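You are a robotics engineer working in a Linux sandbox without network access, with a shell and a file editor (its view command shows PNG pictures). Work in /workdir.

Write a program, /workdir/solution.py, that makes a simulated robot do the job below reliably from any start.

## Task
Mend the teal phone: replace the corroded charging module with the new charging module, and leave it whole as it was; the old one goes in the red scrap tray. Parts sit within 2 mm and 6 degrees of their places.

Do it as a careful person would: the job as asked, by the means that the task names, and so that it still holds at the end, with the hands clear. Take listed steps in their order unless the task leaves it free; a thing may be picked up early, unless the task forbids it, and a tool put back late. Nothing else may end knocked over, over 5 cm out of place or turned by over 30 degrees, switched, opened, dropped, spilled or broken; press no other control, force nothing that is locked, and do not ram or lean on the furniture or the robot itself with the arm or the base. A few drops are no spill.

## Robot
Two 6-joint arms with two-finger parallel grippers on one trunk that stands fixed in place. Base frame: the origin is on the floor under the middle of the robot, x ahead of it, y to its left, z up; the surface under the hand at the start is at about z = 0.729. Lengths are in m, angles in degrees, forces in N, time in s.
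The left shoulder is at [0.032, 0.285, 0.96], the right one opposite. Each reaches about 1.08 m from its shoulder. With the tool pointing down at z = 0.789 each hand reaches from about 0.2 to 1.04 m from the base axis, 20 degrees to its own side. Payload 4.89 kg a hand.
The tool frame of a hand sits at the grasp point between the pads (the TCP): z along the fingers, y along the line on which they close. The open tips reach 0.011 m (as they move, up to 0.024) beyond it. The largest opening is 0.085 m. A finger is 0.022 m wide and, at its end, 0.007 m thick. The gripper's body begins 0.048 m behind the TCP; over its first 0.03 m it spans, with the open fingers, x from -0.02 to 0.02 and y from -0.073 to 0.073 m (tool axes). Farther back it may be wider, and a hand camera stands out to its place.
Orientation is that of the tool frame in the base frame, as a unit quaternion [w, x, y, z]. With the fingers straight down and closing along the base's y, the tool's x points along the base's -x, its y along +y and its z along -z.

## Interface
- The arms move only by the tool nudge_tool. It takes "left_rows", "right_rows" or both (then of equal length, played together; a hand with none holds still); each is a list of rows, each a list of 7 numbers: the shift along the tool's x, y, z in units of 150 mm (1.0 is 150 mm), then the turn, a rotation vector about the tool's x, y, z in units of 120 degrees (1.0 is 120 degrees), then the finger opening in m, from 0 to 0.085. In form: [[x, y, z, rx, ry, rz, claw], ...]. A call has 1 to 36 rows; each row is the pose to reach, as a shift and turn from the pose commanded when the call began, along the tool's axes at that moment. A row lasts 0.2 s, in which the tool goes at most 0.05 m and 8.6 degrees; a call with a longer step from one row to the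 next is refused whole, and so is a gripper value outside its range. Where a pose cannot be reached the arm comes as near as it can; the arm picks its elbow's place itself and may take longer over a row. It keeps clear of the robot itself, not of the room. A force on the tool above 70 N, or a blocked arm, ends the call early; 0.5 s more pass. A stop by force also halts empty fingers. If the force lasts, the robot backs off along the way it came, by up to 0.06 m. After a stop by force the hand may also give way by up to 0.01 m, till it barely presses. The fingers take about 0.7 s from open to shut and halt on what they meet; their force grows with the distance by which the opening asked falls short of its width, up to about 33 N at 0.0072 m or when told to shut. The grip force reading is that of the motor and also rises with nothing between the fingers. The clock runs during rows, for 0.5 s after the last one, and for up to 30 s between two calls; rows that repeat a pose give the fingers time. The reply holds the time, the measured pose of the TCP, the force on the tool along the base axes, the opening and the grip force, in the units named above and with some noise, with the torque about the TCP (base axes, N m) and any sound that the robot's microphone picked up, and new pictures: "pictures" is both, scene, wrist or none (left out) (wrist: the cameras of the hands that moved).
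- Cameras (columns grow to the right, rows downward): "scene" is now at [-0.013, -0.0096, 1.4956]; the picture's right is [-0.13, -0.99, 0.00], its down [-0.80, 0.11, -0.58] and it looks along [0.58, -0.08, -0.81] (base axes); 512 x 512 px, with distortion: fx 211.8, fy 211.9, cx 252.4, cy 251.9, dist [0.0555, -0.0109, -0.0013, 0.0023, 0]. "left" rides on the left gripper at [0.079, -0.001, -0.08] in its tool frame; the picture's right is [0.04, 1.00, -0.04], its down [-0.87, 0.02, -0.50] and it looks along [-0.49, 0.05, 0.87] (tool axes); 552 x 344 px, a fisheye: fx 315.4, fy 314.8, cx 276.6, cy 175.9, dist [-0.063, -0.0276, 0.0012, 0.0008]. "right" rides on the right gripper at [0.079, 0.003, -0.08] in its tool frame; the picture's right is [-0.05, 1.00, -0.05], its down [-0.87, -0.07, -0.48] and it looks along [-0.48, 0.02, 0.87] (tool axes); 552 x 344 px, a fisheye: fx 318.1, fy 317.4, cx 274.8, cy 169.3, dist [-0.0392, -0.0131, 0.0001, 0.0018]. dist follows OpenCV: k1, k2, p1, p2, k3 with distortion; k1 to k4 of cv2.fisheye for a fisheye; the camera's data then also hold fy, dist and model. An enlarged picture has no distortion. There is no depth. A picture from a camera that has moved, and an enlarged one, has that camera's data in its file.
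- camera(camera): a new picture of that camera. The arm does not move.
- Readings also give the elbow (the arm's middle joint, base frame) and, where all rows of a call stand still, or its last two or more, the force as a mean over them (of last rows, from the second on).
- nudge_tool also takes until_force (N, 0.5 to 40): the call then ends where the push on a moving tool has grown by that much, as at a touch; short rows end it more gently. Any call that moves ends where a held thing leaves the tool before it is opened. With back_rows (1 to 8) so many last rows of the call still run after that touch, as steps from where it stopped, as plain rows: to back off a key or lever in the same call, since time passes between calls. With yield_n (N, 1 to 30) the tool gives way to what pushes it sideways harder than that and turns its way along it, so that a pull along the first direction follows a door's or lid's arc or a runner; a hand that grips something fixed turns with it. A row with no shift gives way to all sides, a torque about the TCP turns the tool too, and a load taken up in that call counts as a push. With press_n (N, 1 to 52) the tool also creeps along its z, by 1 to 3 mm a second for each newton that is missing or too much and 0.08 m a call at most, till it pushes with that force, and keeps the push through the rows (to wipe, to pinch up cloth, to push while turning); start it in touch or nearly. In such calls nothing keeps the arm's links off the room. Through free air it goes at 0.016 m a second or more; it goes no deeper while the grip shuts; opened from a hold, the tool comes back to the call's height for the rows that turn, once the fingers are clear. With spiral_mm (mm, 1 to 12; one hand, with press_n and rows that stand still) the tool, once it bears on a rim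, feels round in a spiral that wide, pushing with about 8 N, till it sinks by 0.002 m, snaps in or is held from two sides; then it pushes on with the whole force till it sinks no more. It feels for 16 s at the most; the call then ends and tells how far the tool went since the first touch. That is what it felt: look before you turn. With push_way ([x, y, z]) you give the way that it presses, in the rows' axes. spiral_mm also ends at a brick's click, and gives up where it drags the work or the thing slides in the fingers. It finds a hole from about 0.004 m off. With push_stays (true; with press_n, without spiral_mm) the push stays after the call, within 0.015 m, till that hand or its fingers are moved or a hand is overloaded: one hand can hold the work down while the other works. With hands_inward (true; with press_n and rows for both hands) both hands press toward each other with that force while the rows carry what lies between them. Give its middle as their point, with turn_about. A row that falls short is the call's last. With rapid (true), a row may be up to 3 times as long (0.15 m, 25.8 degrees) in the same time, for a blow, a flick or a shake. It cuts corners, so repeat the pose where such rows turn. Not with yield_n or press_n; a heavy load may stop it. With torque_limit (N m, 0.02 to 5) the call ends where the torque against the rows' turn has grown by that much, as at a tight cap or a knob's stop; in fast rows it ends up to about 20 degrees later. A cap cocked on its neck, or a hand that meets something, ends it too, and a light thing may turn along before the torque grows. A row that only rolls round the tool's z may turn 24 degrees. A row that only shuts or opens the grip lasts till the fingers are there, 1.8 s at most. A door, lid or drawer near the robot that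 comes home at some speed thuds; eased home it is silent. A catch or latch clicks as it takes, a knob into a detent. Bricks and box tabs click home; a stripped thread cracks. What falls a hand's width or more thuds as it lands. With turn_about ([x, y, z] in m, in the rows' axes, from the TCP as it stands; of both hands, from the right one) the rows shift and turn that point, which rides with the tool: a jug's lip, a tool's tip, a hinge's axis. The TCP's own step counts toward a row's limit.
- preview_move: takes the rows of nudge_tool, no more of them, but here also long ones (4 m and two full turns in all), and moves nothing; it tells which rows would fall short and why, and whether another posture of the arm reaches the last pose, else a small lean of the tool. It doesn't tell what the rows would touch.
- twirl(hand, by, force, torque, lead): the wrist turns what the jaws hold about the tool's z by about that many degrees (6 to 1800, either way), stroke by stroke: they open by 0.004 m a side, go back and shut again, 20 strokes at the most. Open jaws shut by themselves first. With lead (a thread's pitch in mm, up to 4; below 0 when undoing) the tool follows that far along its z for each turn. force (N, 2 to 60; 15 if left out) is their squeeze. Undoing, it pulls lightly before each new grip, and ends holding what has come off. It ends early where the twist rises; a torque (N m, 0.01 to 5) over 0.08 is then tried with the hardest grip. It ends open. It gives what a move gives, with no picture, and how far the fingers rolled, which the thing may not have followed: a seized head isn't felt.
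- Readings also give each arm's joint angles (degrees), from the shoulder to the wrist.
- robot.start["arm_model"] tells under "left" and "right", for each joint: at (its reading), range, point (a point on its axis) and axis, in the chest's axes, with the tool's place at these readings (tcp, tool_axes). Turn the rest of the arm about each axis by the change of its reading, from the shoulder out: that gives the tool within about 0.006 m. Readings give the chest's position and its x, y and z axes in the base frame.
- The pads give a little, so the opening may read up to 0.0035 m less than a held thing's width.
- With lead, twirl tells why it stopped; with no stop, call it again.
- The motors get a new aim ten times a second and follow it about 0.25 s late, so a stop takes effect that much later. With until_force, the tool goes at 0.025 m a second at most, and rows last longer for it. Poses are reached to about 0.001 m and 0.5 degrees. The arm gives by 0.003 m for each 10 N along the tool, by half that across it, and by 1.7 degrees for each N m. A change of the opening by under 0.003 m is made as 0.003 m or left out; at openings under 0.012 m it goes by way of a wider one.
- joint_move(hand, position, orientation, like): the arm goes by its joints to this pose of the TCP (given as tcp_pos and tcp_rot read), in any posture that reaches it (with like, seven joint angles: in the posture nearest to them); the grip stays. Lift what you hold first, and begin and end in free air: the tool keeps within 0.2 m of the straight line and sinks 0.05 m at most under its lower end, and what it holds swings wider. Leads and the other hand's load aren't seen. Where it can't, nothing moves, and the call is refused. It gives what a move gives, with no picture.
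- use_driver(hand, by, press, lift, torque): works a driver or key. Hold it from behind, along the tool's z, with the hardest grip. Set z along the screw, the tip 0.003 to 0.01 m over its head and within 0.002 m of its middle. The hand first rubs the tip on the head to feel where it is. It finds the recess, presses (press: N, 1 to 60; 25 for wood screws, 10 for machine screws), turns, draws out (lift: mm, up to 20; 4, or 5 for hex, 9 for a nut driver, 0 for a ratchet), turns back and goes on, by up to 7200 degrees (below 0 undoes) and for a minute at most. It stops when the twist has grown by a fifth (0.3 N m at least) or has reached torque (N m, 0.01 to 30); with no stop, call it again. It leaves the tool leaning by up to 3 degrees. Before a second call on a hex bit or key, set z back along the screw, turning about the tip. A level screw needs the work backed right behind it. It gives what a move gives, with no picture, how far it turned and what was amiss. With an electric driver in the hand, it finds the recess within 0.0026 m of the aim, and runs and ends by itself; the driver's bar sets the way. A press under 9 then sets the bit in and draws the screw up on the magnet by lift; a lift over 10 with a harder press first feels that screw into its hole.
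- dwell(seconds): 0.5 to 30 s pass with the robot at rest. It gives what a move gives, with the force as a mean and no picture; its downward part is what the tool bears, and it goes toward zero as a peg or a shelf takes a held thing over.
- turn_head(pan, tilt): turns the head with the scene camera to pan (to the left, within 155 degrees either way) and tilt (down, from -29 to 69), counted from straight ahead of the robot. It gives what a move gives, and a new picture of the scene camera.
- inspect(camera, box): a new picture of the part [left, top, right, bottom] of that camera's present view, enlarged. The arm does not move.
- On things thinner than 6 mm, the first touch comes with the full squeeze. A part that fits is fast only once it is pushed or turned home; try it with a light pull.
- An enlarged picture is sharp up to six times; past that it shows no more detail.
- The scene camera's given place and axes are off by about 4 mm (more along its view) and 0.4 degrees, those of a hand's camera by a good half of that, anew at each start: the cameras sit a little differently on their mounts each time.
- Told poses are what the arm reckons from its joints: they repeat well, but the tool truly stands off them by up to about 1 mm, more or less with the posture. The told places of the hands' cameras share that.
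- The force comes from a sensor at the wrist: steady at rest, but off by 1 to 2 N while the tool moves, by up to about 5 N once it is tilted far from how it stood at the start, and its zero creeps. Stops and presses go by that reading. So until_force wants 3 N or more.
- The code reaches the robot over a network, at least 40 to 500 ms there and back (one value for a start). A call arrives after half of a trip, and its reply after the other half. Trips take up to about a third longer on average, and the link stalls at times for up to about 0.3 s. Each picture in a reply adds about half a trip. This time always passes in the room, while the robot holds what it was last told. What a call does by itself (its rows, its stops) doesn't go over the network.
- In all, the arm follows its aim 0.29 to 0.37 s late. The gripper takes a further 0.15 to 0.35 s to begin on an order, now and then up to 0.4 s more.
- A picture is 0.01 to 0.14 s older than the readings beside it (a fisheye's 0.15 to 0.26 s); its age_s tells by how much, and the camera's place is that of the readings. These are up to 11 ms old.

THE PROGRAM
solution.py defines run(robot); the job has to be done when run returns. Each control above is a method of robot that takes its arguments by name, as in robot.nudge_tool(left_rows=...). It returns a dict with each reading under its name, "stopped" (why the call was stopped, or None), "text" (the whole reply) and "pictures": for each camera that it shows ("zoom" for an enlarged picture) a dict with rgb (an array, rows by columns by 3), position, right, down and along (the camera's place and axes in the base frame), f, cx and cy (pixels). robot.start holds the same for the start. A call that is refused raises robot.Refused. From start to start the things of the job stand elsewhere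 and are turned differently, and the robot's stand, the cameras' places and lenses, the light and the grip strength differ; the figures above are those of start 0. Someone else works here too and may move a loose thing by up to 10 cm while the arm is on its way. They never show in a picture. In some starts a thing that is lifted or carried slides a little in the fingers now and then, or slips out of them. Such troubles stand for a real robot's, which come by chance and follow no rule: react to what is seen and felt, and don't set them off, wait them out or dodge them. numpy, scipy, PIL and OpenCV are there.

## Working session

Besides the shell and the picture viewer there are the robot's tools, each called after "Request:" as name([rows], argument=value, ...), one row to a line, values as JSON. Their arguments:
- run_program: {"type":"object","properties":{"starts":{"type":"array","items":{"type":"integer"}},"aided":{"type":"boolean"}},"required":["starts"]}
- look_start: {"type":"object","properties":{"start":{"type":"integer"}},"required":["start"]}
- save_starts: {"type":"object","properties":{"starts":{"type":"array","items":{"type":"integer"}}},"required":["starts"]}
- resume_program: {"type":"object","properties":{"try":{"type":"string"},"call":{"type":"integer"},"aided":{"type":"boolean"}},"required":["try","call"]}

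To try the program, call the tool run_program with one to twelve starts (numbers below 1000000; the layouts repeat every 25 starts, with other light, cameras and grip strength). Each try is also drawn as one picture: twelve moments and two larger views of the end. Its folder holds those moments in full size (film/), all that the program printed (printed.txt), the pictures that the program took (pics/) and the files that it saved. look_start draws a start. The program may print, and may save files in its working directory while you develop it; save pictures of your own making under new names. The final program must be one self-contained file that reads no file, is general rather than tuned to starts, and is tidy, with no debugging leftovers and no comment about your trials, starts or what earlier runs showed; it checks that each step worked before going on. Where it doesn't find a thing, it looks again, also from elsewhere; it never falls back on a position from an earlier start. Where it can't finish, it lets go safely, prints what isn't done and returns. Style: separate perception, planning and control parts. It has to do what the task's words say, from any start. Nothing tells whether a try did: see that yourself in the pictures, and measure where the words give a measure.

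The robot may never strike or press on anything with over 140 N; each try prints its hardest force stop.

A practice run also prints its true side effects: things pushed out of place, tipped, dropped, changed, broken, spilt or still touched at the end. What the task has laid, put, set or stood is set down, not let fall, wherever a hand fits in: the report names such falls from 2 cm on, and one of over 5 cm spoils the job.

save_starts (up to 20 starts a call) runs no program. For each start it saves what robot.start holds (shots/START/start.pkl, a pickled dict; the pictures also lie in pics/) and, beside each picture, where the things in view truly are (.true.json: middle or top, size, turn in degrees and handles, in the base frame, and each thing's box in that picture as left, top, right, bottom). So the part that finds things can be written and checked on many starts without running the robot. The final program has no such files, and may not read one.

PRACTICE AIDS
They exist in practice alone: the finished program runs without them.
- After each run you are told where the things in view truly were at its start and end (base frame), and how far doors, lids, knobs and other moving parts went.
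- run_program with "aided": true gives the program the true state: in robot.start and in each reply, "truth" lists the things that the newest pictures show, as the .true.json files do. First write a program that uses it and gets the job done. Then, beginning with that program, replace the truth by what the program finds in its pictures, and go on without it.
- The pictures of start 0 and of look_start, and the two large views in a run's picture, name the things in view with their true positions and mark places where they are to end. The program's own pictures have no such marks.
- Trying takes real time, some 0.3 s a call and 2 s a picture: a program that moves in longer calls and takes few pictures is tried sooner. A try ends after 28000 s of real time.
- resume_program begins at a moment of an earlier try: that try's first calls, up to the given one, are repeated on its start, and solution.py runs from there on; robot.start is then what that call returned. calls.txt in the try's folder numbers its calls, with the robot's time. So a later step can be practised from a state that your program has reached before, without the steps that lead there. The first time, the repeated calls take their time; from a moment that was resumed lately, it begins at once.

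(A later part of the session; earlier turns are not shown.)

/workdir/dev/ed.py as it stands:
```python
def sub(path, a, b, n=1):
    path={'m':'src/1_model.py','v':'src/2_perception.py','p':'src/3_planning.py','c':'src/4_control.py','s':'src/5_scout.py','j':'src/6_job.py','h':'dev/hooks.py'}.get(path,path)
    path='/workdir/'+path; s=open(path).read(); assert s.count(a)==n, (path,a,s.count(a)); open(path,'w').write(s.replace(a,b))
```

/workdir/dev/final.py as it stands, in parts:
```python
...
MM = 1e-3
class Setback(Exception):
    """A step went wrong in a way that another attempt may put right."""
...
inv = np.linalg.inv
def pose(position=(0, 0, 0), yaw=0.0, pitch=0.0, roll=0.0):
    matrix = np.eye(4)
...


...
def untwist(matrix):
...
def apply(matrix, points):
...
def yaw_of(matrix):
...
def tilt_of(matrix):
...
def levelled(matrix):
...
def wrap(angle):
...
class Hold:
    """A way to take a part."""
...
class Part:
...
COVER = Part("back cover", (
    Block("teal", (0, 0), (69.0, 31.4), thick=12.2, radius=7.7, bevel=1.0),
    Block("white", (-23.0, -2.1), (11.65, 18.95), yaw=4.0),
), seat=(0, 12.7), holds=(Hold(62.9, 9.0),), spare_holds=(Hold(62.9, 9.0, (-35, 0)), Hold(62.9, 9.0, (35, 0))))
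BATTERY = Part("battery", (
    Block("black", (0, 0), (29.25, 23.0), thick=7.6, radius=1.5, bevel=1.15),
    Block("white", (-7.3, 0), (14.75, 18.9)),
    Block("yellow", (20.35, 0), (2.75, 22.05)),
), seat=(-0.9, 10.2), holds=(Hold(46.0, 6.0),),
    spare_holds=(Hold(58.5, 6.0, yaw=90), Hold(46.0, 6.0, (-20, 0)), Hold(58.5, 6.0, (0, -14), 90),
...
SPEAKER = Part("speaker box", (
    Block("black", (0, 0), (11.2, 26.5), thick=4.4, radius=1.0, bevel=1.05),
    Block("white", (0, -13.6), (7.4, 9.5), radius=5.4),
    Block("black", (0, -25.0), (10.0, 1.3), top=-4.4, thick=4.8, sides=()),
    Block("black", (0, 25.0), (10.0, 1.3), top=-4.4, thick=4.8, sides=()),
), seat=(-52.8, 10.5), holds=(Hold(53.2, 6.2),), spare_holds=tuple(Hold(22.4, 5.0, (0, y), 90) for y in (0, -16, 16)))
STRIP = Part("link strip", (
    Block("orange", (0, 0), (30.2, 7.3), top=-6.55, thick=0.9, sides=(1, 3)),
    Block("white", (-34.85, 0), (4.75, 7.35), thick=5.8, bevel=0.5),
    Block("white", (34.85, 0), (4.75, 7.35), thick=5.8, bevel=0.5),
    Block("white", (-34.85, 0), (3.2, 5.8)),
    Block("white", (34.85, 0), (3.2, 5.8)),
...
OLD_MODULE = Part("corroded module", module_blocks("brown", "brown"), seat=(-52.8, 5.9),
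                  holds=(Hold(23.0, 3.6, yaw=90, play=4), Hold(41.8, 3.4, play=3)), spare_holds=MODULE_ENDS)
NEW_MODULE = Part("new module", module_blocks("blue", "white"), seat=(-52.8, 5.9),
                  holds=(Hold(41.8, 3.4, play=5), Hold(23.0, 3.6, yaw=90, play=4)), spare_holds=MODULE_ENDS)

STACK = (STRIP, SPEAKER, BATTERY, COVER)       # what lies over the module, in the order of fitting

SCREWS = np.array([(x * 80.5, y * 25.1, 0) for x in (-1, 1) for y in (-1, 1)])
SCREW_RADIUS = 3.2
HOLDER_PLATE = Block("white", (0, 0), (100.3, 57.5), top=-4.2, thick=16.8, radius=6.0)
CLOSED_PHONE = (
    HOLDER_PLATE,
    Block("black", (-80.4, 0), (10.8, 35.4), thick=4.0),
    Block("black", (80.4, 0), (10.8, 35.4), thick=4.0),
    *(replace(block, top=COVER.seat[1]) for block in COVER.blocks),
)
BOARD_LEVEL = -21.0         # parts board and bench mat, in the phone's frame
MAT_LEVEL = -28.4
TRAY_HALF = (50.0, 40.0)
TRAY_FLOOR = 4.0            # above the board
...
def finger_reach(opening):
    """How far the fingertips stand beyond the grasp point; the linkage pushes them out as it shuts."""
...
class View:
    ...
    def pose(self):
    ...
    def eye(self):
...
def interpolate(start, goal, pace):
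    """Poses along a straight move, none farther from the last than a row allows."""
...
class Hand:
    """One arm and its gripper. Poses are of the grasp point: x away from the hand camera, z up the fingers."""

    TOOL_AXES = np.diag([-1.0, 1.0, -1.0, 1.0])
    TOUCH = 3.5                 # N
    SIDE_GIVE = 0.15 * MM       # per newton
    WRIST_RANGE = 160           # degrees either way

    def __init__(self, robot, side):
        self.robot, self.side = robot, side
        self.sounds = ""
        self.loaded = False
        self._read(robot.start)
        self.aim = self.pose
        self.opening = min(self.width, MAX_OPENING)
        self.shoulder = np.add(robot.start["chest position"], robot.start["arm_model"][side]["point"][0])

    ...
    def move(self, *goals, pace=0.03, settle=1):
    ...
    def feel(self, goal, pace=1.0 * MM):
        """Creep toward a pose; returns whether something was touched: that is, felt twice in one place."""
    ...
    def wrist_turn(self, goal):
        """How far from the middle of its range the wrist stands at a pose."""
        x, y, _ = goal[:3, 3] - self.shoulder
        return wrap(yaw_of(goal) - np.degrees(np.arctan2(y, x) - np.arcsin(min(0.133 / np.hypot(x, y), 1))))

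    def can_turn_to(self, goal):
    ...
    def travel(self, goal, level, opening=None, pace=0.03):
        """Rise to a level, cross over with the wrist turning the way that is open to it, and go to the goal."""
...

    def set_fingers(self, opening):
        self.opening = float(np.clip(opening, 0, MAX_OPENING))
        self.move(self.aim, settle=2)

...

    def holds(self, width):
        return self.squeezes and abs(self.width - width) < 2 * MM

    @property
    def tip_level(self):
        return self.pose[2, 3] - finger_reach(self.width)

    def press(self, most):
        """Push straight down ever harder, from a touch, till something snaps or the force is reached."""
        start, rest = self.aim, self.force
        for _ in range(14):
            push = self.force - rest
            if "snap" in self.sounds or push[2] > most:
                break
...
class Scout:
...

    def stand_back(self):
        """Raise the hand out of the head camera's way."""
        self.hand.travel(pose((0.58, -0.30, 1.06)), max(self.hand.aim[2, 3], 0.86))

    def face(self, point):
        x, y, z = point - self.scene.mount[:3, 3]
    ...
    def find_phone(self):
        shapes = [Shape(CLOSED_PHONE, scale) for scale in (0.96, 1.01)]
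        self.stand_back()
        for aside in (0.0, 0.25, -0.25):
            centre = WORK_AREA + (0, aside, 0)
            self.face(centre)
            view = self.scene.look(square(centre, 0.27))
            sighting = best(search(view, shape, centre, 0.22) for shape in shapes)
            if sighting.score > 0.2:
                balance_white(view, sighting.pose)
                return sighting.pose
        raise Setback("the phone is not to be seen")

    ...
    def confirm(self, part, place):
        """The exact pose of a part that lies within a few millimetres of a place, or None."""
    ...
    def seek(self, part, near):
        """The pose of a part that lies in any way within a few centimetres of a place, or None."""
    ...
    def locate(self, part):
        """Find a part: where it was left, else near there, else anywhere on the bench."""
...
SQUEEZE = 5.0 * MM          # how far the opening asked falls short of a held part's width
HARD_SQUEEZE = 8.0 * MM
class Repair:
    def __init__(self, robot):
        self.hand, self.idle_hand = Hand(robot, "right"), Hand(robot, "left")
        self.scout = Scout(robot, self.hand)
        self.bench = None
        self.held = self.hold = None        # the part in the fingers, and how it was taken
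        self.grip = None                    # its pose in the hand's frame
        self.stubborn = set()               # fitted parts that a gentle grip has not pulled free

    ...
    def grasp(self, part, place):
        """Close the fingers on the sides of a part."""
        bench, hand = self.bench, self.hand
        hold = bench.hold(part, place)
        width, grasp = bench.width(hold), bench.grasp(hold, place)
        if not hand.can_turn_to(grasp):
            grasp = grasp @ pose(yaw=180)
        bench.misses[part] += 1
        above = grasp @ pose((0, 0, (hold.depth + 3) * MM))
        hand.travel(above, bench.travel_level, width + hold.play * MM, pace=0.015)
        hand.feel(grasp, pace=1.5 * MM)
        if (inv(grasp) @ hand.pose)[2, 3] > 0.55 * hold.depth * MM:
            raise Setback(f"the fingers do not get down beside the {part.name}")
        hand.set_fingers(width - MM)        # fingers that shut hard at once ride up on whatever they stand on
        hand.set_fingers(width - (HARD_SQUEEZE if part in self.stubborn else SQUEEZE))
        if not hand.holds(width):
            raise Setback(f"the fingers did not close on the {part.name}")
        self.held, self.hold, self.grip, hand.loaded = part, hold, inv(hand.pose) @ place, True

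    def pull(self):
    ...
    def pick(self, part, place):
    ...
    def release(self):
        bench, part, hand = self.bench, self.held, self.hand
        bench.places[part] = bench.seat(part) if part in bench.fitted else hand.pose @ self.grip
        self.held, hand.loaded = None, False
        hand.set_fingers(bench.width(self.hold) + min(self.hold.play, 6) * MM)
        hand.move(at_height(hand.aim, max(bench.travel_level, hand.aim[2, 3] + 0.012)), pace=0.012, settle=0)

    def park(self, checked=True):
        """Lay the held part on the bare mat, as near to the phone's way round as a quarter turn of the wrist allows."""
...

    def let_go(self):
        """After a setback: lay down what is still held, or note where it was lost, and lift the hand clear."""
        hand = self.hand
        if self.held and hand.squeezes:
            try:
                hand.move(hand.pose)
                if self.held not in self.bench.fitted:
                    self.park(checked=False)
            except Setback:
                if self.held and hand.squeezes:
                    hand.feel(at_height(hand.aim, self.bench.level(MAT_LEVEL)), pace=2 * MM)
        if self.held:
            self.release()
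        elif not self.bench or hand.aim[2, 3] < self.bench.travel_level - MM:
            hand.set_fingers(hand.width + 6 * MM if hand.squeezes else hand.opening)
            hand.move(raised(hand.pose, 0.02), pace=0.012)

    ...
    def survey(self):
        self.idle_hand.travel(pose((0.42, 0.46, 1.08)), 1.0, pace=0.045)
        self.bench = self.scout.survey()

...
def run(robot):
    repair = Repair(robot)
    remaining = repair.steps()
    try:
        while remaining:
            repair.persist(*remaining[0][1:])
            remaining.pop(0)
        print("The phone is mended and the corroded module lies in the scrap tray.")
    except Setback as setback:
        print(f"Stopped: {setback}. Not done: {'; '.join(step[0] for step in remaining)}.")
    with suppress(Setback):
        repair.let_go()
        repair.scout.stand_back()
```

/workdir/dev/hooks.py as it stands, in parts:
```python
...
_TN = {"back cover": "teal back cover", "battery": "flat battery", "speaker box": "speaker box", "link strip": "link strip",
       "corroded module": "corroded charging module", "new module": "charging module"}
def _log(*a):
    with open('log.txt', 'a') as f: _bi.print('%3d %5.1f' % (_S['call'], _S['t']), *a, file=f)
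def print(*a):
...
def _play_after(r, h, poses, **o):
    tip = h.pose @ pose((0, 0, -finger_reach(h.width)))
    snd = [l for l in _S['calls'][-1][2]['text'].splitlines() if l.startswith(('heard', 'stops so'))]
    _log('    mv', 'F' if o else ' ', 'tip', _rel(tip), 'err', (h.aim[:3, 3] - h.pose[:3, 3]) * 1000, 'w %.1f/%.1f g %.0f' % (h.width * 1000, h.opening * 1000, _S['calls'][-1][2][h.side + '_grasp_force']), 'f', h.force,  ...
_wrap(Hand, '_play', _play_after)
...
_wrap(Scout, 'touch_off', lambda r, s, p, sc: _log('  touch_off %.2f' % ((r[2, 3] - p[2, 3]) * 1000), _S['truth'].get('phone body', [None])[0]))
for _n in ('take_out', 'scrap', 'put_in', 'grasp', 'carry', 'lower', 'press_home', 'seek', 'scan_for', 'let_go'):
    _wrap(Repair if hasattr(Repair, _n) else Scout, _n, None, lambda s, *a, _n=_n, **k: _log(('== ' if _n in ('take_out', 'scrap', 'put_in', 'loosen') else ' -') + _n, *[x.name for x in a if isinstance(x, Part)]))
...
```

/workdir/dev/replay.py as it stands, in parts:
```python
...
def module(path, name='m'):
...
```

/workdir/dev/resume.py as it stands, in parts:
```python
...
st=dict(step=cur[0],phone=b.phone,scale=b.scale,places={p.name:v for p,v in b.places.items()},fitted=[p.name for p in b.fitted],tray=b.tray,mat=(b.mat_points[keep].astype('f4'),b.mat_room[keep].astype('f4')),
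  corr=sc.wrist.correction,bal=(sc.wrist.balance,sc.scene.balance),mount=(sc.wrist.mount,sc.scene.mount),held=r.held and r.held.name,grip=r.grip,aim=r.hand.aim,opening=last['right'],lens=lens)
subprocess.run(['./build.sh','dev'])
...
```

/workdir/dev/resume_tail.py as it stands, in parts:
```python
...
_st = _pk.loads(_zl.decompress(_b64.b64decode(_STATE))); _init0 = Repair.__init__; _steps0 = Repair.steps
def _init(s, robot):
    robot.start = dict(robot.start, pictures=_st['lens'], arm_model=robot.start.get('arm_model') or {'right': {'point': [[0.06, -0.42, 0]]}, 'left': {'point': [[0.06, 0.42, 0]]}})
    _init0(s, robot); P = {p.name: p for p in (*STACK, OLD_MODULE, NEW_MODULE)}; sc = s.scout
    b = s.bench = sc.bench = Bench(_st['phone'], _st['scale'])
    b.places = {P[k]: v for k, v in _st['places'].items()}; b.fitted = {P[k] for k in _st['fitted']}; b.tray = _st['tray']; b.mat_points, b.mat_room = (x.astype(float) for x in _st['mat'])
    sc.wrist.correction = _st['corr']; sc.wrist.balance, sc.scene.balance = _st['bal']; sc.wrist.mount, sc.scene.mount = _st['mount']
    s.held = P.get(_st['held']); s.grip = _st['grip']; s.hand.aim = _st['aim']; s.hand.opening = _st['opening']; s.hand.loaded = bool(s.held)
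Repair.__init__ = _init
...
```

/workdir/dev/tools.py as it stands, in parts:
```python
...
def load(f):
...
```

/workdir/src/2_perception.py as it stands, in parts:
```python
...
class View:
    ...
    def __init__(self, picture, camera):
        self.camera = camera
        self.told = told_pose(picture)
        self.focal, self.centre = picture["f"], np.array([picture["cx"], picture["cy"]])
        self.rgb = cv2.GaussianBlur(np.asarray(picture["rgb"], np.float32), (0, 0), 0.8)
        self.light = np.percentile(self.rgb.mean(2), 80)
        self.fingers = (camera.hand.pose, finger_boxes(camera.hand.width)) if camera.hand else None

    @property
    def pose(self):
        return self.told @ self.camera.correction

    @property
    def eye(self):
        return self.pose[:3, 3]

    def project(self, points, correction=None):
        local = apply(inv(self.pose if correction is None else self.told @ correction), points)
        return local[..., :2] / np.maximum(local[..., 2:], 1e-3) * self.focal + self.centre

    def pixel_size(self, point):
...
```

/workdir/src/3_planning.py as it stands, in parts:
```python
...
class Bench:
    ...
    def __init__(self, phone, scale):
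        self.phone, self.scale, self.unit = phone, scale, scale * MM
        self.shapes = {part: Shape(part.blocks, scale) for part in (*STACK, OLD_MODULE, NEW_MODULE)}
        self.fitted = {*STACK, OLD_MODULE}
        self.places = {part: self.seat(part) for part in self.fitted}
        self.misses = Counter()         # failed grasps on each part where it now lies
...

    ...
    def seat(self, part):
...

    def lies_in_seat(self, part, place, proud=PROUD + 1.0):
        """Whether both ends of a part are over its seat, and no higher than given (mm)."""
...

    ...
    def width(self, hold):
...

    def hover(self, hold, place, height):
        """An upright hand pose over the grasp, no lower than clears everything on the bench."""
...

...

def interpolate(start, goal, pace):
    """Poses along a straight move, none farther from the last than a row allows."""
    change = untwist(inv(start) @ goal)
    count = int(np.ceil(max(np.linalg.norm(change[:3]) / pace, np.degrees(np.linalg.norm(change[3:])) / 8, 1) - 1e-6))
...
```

View /tmp/o.png

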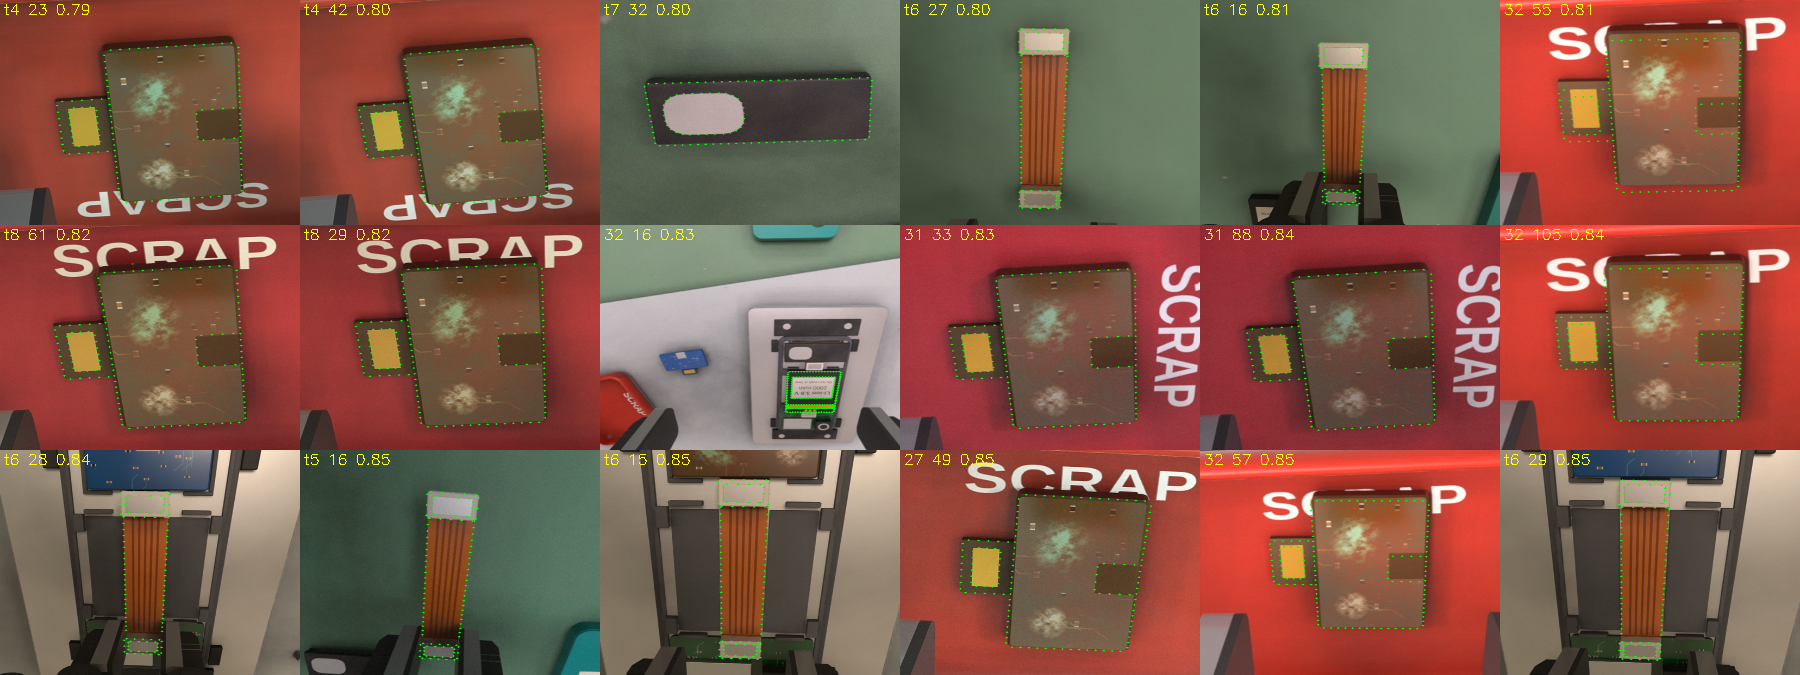

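```bash
cd /workdir
cat > dev/kin.py <<'E'
import sys,pickle; sys.path.insert(0,'/workdir/dev')
from replay import *
from scipy.spatial.transform import Rotation as R
m=module('/workdir/dev/final.py'); st=pickle.load(open('/workdir/shots/0/start.pkl','rb')); AM=st['arm_model']
def fk(side,q,pts=False):
    a=AM[side]; T=np.eye(4); P=[]
    for at,p,ax,x in zip(a['at'],a['point'],a['axis'],q):
        P.append(m.apply(T,p)); r=np.eye(4); r[:3,:3]=R.from_rotvec(np.radians(x-at)*np.array(ax,float)).as_matrix(); r[:3,3]=p-r[:3,:3]@p; T=T@r
    t=np.eye(4); t[:3,:3]=R.from_matrix(np.array(a['tool_axes']).T).as_matrix(); t[:3,3]=a['tcp']; C=m.pose(st['chest position'])
    return (C@T@t@m.Hand.TOOL_AXES, m.apply(C,P)) if pts else C@T@t@m.Hand.TOOL_AXES
J=[0,1,3,4,5,6]
def ik(side,q,G):
    q=np.array(q,float)
    for _ in range(20):
        T=fk(side,q); e=m.untwist(m.inv(T)@G)
        if np.abs(e).max()<1e-5: break
        Jm=np.array([m.untwist(m.inv(T)@fk(side,q+0.01*np.eye(7)[j]))/0.01 for j in J]).T
        q[J]+=np.clip(np.linalg.lstsq(Jm,e,rcond=None)[0],-20,20)
    return q
def follow(side,q,*goals,show=True):
    Q=[np.array(q,float)]
    for G in goals:
        for P in m.interpolate(fk(side,Q[-1]),G,0.02): Q.append(ik(side,Q[-1],P))
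        if show: print(side,Q[-1].round(0),'low z',fk(side,Q[-1],True)[1][3:,2].min().round(3))
    Q=np.array(Q); print('  max step',np.abs(np.diff(Q,axis=0)).max(0).round(0),'q5 range',Q[:,5].min().round(),Q[:,5].max().round()); return Q[-1]
if __name__=='__main__':
    for s in AM:
        for k,v in AM[s].items(): print(s,k,v)
E
python3 dev/kin.py
```

```text
left at [11.83, 3.61, 0.0, 100.18, 103.78, 89.98, 11.86]
left range [[-170.0, 170.0], [-95.0, 112.0], [0.0, 0.0], [2.0, 164.0], [-66.0, 273.0], [-170.0, 170.0], [-175.0, 175.0]]
left point [[0.06, 0.42, 0.0], [0.0317, 0.2849, 0.0], [0.0317, 0.2849, 0.0], [0.0847, 0.4077, 0.4242], [0.4574, 0.3296, 0.3307], [0.4313, 0.2053, 0.3307], [0.5292, 0.1848, 0.2307]]
left axis [[0.0, 0.0, -1.0], [0.205, 0.9788, 0.0], [0.0, 0.0, 0.0], [0.205, 0.9788, 0.0], [-0.205, -0.9788, 0.0], [0.9788, -0.205, -0.0002], [0.0002, 0.0003, 1.0]]
left slides [False, False, False, False, False, False, False]
left tcp [0.5291, 0.1847, 0.0887]
left tool_axes [[-1.0, -0.0006, 0.0002], [-0.0006, 1.0, -0.0003], [-0.0002, -0.0003, -1.0]]
right at [5.5, 15.64, 0.0, 83.1, 98.75, 89.98, 5.5]
right range [[-170.0, 170.0], [-95.0, 112.0], [0.0, 0.0], [2.0, 164.0], [-66.0, 273.0], [-170.0, 170.0], [-175.0, 175.0]]
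right point [[0.06, -0.42, 0.0], [0.0468, -0.2826, 0.0], [0.0468, -0.2826, 0.0], [0.1734, -0.402, 0.4093], [0.559, -0.3649, 0.3497], [0.5469, -0.2385, 0.3497], [0.6464, -0.2288, 0.2498]]
right axis [[0.0, 0.0, 1.0], [-0.0959, 0.9954, 0.0], [0.0, 0.0, 0.0], [-0.0959, 0.9954, 0.0], [0.0959, -0.9954, 0.0], [-0.9954, -0.0959, -0.0002], [0.0002, 0.0003, -1.0]]
right slides [False, False, False, False, False, False, False]
right tcp [0.6464, -0.2288, 0.1077]
right tool_axes [[-1.0, -0.0001, -0.0002], [-0.0001, 1.0, 0.0003], [0.0002, 0.0003, -1.0]]
```

```bash
cd /workdir && cat > /tmp/k.py <<'E'
import sys; sys.path.insert(0,'dev')
from kin import *
p=m.pose
for c,az in (((0.52,0,0.97),45),((0.5,0,0.92),50)):
    M=p(c,az,-90); print(c,az)
    q=follow('right',AM['right']['at'],p((0.45,-0.1,0.85),0),show=False)
    q=follow('right',q,p(M@[0,0,0.08,1]@np.eye(4)[:,:3],az),M@p((0,0,0.08)),M)
    for extra in (0,-90):
        L=M@p((0,0,-0.04),pitch=180)@p(yaw=extra); B=L@p((0,0,0.08))
        q=follow('left',AM['left']['at'],p((0.42,0.46,1.08),0),show=False)
        q=follow('left',q,p(B[:3,3],az+extra),B,L)
E
python3 /tmp/k.py; grep -n "==" runs/020_start31/log.txt | head -20; grep -n "==" runs/018_start0/log.txt | head
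```

```text
(0.52, 0, 0.97) 45
  max step [1. 1. 0. 3. 2. 0. 1.] q5 range 90.0 90.0
right [ 28.  10.   0. 106. 115.  90. -17.] low z 1.112
right [ 13.  45.   0. 139. 274.  58.   0.] low z 0.87
right [ 20.  45.   0. 127. 262.  65.   0.] low z 0.87
  max step [ 2.  8.  0.  6. 16.  3.  6.] q5 range 58.0 90.0
  max step [3. 2. 0. 2. 1. 0. 3.] q5 range 90.0 90.0
left [ 20.  22.   0.  89. 111.  90.  65.] low z 1.112
left [ 2. 56.  0. 53. 19. 43. -0.] low z 0.97
left [ 7. 50.  0. 65. 25. 38. -0.] low z 0.97
  max step [ 3.  5.  0.  4. 11.  7.  8.] q5 range 38.0 90.0
  max step [3. 2. 0. 2. 1. 0. 3.] q5 range 90.0 90.0
left [ 20.  22.   0.  89. 111.  90. -25.] low z 1.112
left [  2.  56.   0.  53.  19.  43. -90.] low z 0.97
left [  7.  50.   0.  65.  25.  38. -90.] low z 0.97
  max step [ 3.  5.  0.  4. 11.  7.  8.] q5 range 38.0 90.0
(0.5, 0, 0.92) 50
  max step [1. 1. 0. 3. 2. 0. 1.] q5 range 90.0 90.0
right [ 28.  11.   0. 112. 123.  90. -22.] low z 1.062
right [  9.  55.   0. 138. 284.  49.   0.] low z 0.82
right [ 18.  54.   0. 126. 270.  58.   0.] low z 0.82
  max step [ 3.  9.  0.  6. 17.  4.  7.] q5 range 49.0 90.0
  max step [3. 2. 0. 2. 1. 0. 3.] q5 range 90.0 90.0
left [ 20.  22.   0.  98. 120.  90.  70.] low z 1.062
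left [ 1. 52.  0. 68. 31. 39. -0.] low z 0.92
left [ 6. 48.  0. 76. 35. 34. -0.] low z 0.92
  max step [ 3.  5.  0.  4. 11.  7.  9.] q5 range 34.0 90.0
  max step [3. 2. 0. 2. 1. 0. 3.] q5 range 90.0 90.0
left [ 20.  22.   0.  98. 119.  90. -20.] low z 1.062
left [  1.  52.   0.  68.  31.  39. -90.] low z 0.92
left [  6.  48.   0.  76.  35.  34. -90.] low z 0.92
  max step [ 3.  5.  0.  4. 11.  7.  9.] q5 range 34.0 90.0
36: 21  38.5 == take_out back cover
52: 31  61.1 == take_out back cover
85: 50  91.0 == take_out battery
101: 60 110.2 == take_out battery
170: 80 144.5 == take_out speaker box
191: 95 172.8 == take_out link strip
207:105 193.0 == take_out link strip
240:124 226.1 == scrap corroded module
256:134 248.6 == scrap corroded module
297:161 299.4 == put_in new module
326:175 325.8 == put_in new module
392:215 390.4 == put_in link strip
408:225 411.7 == put_in link strip
499:282 513.1 == put_in speaker box
515:292 532.3 == put_in speaker box
567:327 585.1 == put_in battery
605:356 631.7 == put_in back cover
621:366 652.2 == put_in back cover
667:390 688.1 == put_in back cover
719:425 741.0 == scrap corroded module
35: 20  37.0 == take_out back cover
54: 33  65.3 == take_out battery
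73: 46  89.9 == take_out speaker box
92: 59 114.9 == take_out link strip
111: 72 141.0 == scrap corroded module
170: 90 173.2 == put_in new module
217:119 220.8 == put_in link strip
248:141 262.0 == put_in speaker box
281:165 301.5 == put_in battery
309:182 333.3 == put_in battery
```

```bash
cd /workdir && PYTHONPATH=dev python3 - <<'E'
from ed import sub
# model
sub('m','''STACK = (STRIP, SPEAKER, BATTERY, COVER)       # what lies over the module, in the order of fitting
''','''STACK = (STRIP, SPEAKER, BATTERY, COVER)       # what lies over the module, in the order of fitting


def overturned(part):
    """A part that has rolled onto its face, as a part of its own."""
    height = max(block.thick - block.top for block in part.blocks)
    blocks = tuple(replace(block, top=block.thick - block.top - height) for block in part.blocks if block.thick)
    holds = tuple(replace(hold, depth=0.8 * height) for hold in part.holds + part.spare_holds)
    return Part(f"overturned {part.name}", blocks, part.seat, holds, ())


UNDERSIDES = {part: overturned(part) for part in (*STACK, OLD_MODULE, NEW_MODULE)}
OTHER_SIDE = {**UNDERSIDES, **{underside: part for part, underside in UNDERSIDES.items()}}
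''')
# planning
sub('p','for part in (*STACK, OLD_MODULE, NEW_MODULE)}','for part in OTHER_SIDE}')
sub('p','''    def lies_in_seat(self''','''    def note(self, part, place):
        self.places.pop(OTHER_SIDE[part], None)
        self.places[part] = place

    def lies_in_seat(self''')
sub('p','''    def hover(self''','''    def takeover(self, part, place, giver, given):
        """The hold, and the hand's pose, for taking a part by its face from a hand that holds its underside."""
        def tips(hand, hold):
            return apply(hand, [(0, side * self.width(hold) / 2, -finger_reach(self.width(hold))) for side in (-1, 1)])

        def clearance(hold):
            return np.linalg.norm(tips(self.grasp(hold, place), hold) - tips(giver, given)[:, None], axis=2).min()

        hold = max(part.holds + part.spare_holds, key=clearance)
        hold = replace(hold, depth=hold.depth + 3, play=14)
        grasp = self.grasp(hold, place)
        return hold, grasp if abs(yaw_of(grasp)) < 90 else grasp @ pose(yaw=180)

    def hover(self''')
sub('p','''

def interpolate(''','''
RESTS = {"left": pose((0.42, 0.46, 1.08)), "right": pose((0.58, -0.30, 1.06))}      # out of the head camera's way
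OFFER = pose((0.52, -0.02, 0.99), yaw=40, pitch=-70)        # the right hand, holding a part out to the left


def interpolate(''')
# control
sub('c','''        return wrap(yaw_of(goal) - np.degrees(np.arctan2(y, x) - np.arcsin(min(0.133 / np.hypot(x, y), 1))))
''','''        inward = np.arcsin(min(self.WRIST_OFFSET / np.hypot(x, y), 1)) * np.sign(self.shoulder[1])
        return wrap(yaw_of(goal) - np.degrees(np.arctan2(y, x) + inward))
''')
sub('c','''    WRIST_RANGE = 160           # degrees either way
''','''    WRIST_RANGE = 160           # degrees either way
    WRIST_OFFSET = 0.133        # inward from the plane of the arm
''')
sub('c','''    def set_fingers(self''','''    def withdraw(self):
        """Back off along the fingers, point them down again and go to the hand's place of rest."""
        if tilt_of(self.aim) > 45:
            back = self.aim @ pose((0, 0, 0.08))
            self.move(back, levelled(back), pace=0.02)
        self.travel(RESTS[self.side], max(self.aim[2, 3], 0.86))

    def set_fingers(self''')
sub('c','''    @property
    def tip_level(self):
        return self.pose[2, 3] - finger_reach(self.width)

''','')
sub('c','''    def holds(self, width):
        return self.squeezes and abs(self.width - width) < 2 * MM
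''','''    def holds(self, width):
        return self.squeezes and abs(self.width - width) < 2 * MM

    def close_on(self, width, squeeze):
        self.set_fingers(width - MM)        # fingers that shut hard at once ride up on whatever they stand on
        self.set_fingers(width - squeeze)
        self.loaded = self.holds(width)
        return self.loaded

    def open_to(self, opening):
        self.loaded = False
        self.set_fingers(opening)
''')
# scout
sub('s','''    def stand_back(self):
        """Raise the hand out of the head camera's way."""
        self.hand.travel(pose((0.58, -0.30, 1.06)), max(self.hand.aim[2, 3], 0.86))

''','')
sub('s','self.stand_back()','self.hand.withdraw()',3)
# job
sub('j','repair.scout.stand_back()','repair.hand.withdraw()')
sub('j','''self.hand, self.idle_hand = Hand''','''self.hand, self.helper = Hand''')
sub('j','self.idle_hand.travel(pose((0.42, 0.46, 1.08)), 1.0, pace=0.045)','self.helper.withdraw()')
sub('j','''        hand.set_fingers(width - MM)        # fingers that shut hard at once ride up on whatever they stand on
        hand.set_fingers(width - (HARD_SQUEEZE if part in self.stubborn else SQUEEZE))
        if not hand.holds(width):
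            raise Setback(f"the fingers did not close on the {part.name}")
        self.held, self.hold, self.grip, hand.loaded = part, hold, inv(hand.pose) @ place, True
''','''        if not hand.close_on(width, HARD_SQUEEZE if part in self.stubborn else SQUEEZE):
            raise Setback(f"the fingers did not close on the {part.name}")
        self.held, self.hold, self.grip = part, hold, inv(hand.pose) @ place
''')
sub('j','''        bench.places[part] = bench.seat(part) if part in bench.fitted else hand.pose @ self.grip
        self.held, hand.loaded = None, False
        hand.set_fingers(bench''','''        bench.note(part, bench.seat(part) if part in bench.fitted else hand.pose @ self.grip)
        self.held = None
        hand.open_to(bench''')
sub('j','''    def let_go(self):''','''    def turn_over(self, underside):
        """Pass a part that lies on its face to the other hand, which lays it on the mat face up."""
        bench, giver, taker, part = self.bench, self.hand, self.helper, OTHER_SIDE[underside]
        self.pick(underside, bench.places[underside])
        try:
            giver.travel(levelled(OFFER), bench.travel_level + 0.04)
            giver.move(OFFER)
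            place = giver.pose @ self.grip @ pose((0, 0, -bench.shapes[part].height), roll=180)
            hold, grasp = bench.takeover(part, place, giver.pose, self.hold)
            ready = grasp @ pose((0, 0, 0.08))
            taker.travel(levelled(ready), ready[2, 3], bench.width(hold) + hold.play * MM)
            taker.move(ready, grasp @ pose((0, 0, 0.02)), pace=0.02)
            if taker.feel(grasp, pace=2 * MM) or not taker.close_on(bench.width(hold), SQUEEZE):
                raise Setback(f"the other hand did not get hold of the {part.name}")
            given, self.hand = self.hold, taker
            self.held, self.hold, self.grip = part, hold, inv(taker.pose) @ place
            giver.open_to(bench.width(given) + hold.play * MM)
            giver.withdraw()
            taker.withdraw()
            self.park(checked=False)
        finally:
            if self.hand is taker:
                self.let_go()
            self.hand = giver
            taker.open_to(taker.width + 0.012)
            taker.withdraw()
            giver.withdraw()

    def let_go(self):''')
E
cat > dev/f1.py <<'E'
def go(rep):
    b, sc = rep.bench, rep.scout
    for part in (BATTERY, STRIP, COVER, SPEAKER, NEW_MODULE):
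        try:
            sc.locate(part); rep.turn_over(part)
            u = UNDERSIDES[part]; _log('UNDER', u.name, sc.confirm(u, b.places[u]) is not None, sc.seek(u, b.places[u]) is not None)
        except Setback as e:
            print('setback', e); rep.let_go()
E
python3 - <<'E'
s=open('/workdir/dev/resume.py').read()
s=s.replace("grip=r.grip,","grip=r.grip,hold=getattr(r,'hold',None) and r.hold.__dict__,")
open('/workdir/dev/resume.py','w').write(s)
s=open('/workdir/dev/resume_tail.py').read()
s=s.replace("for p in (*STACK, OLD_MODULE, NEW_MODULE)}","for p in OTHER_SIDE}").replace("s.grip = _st['grip'];","s.grip = _st['grip']; s.hold = _st['hold'] and Hold(**_st['hold']);")
open('/workdir/dev/resume_tail.py','w').write(s)
s=open('/workdir/dev/hooks.py').read()
s=s.replace("'scan_for', 'let_go'):","'scan_for', 'let_go', 'turn_over'):").replace("def _log(*a):","_TN.update({'overturned ' + k: v for k, v in list(_TN.items())})\ndef _log(*a):").replace("_log('    mv', 'F' if o else ' ',","_log('    mv' + 'L' * (h.side == 'left'), 'F' if o else ' ',")
open('/workdir/dev/hooks.py','w').write(s)
E
python3 dev/resume.py runs/018_start0 90 dev/f1.py
```

```text
step 7 fit the new module held None
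```

Request:
resume_program(try="018_start0", call=90, aided=true)

```text
start 0: the program ran to its end; ended at 600 s after 167 calls; force stops 0; side effects: none; picture: runs/021_start0/film.png
truly, at the start (base frame, m): phone body middle [0.61, 0.039, 0.76], turned -108.0 degrees; charging module middle [0.57, -0.068, 0.746], turned -83.0 degrees; teal back cover middle [0.61, 0.039, 0.764], turned -108.0 degrees; scrap top [0.636, -0.201, 0.741], turned 148.0 degrees; red scrap tray middle [0.636, -0.201, 0.747], turned 148.0 degrees; phone holder middle [0.61, 0.039, 0.747], turned -108.0 degrees; port repair parts board middle [0.63, 0.058, 0.736], turned -91.0 degrees; port repair leaflet middle [0.898, 0.04, 0.862], turned -94.0 degrees
truly, at the end (base frame, m): 
setback the other hand did not get hold of the overturned back cover
setback the other hand did not get hold of the overturned new module
The phone is mended and the corroded module lies in the scrap tray.
```

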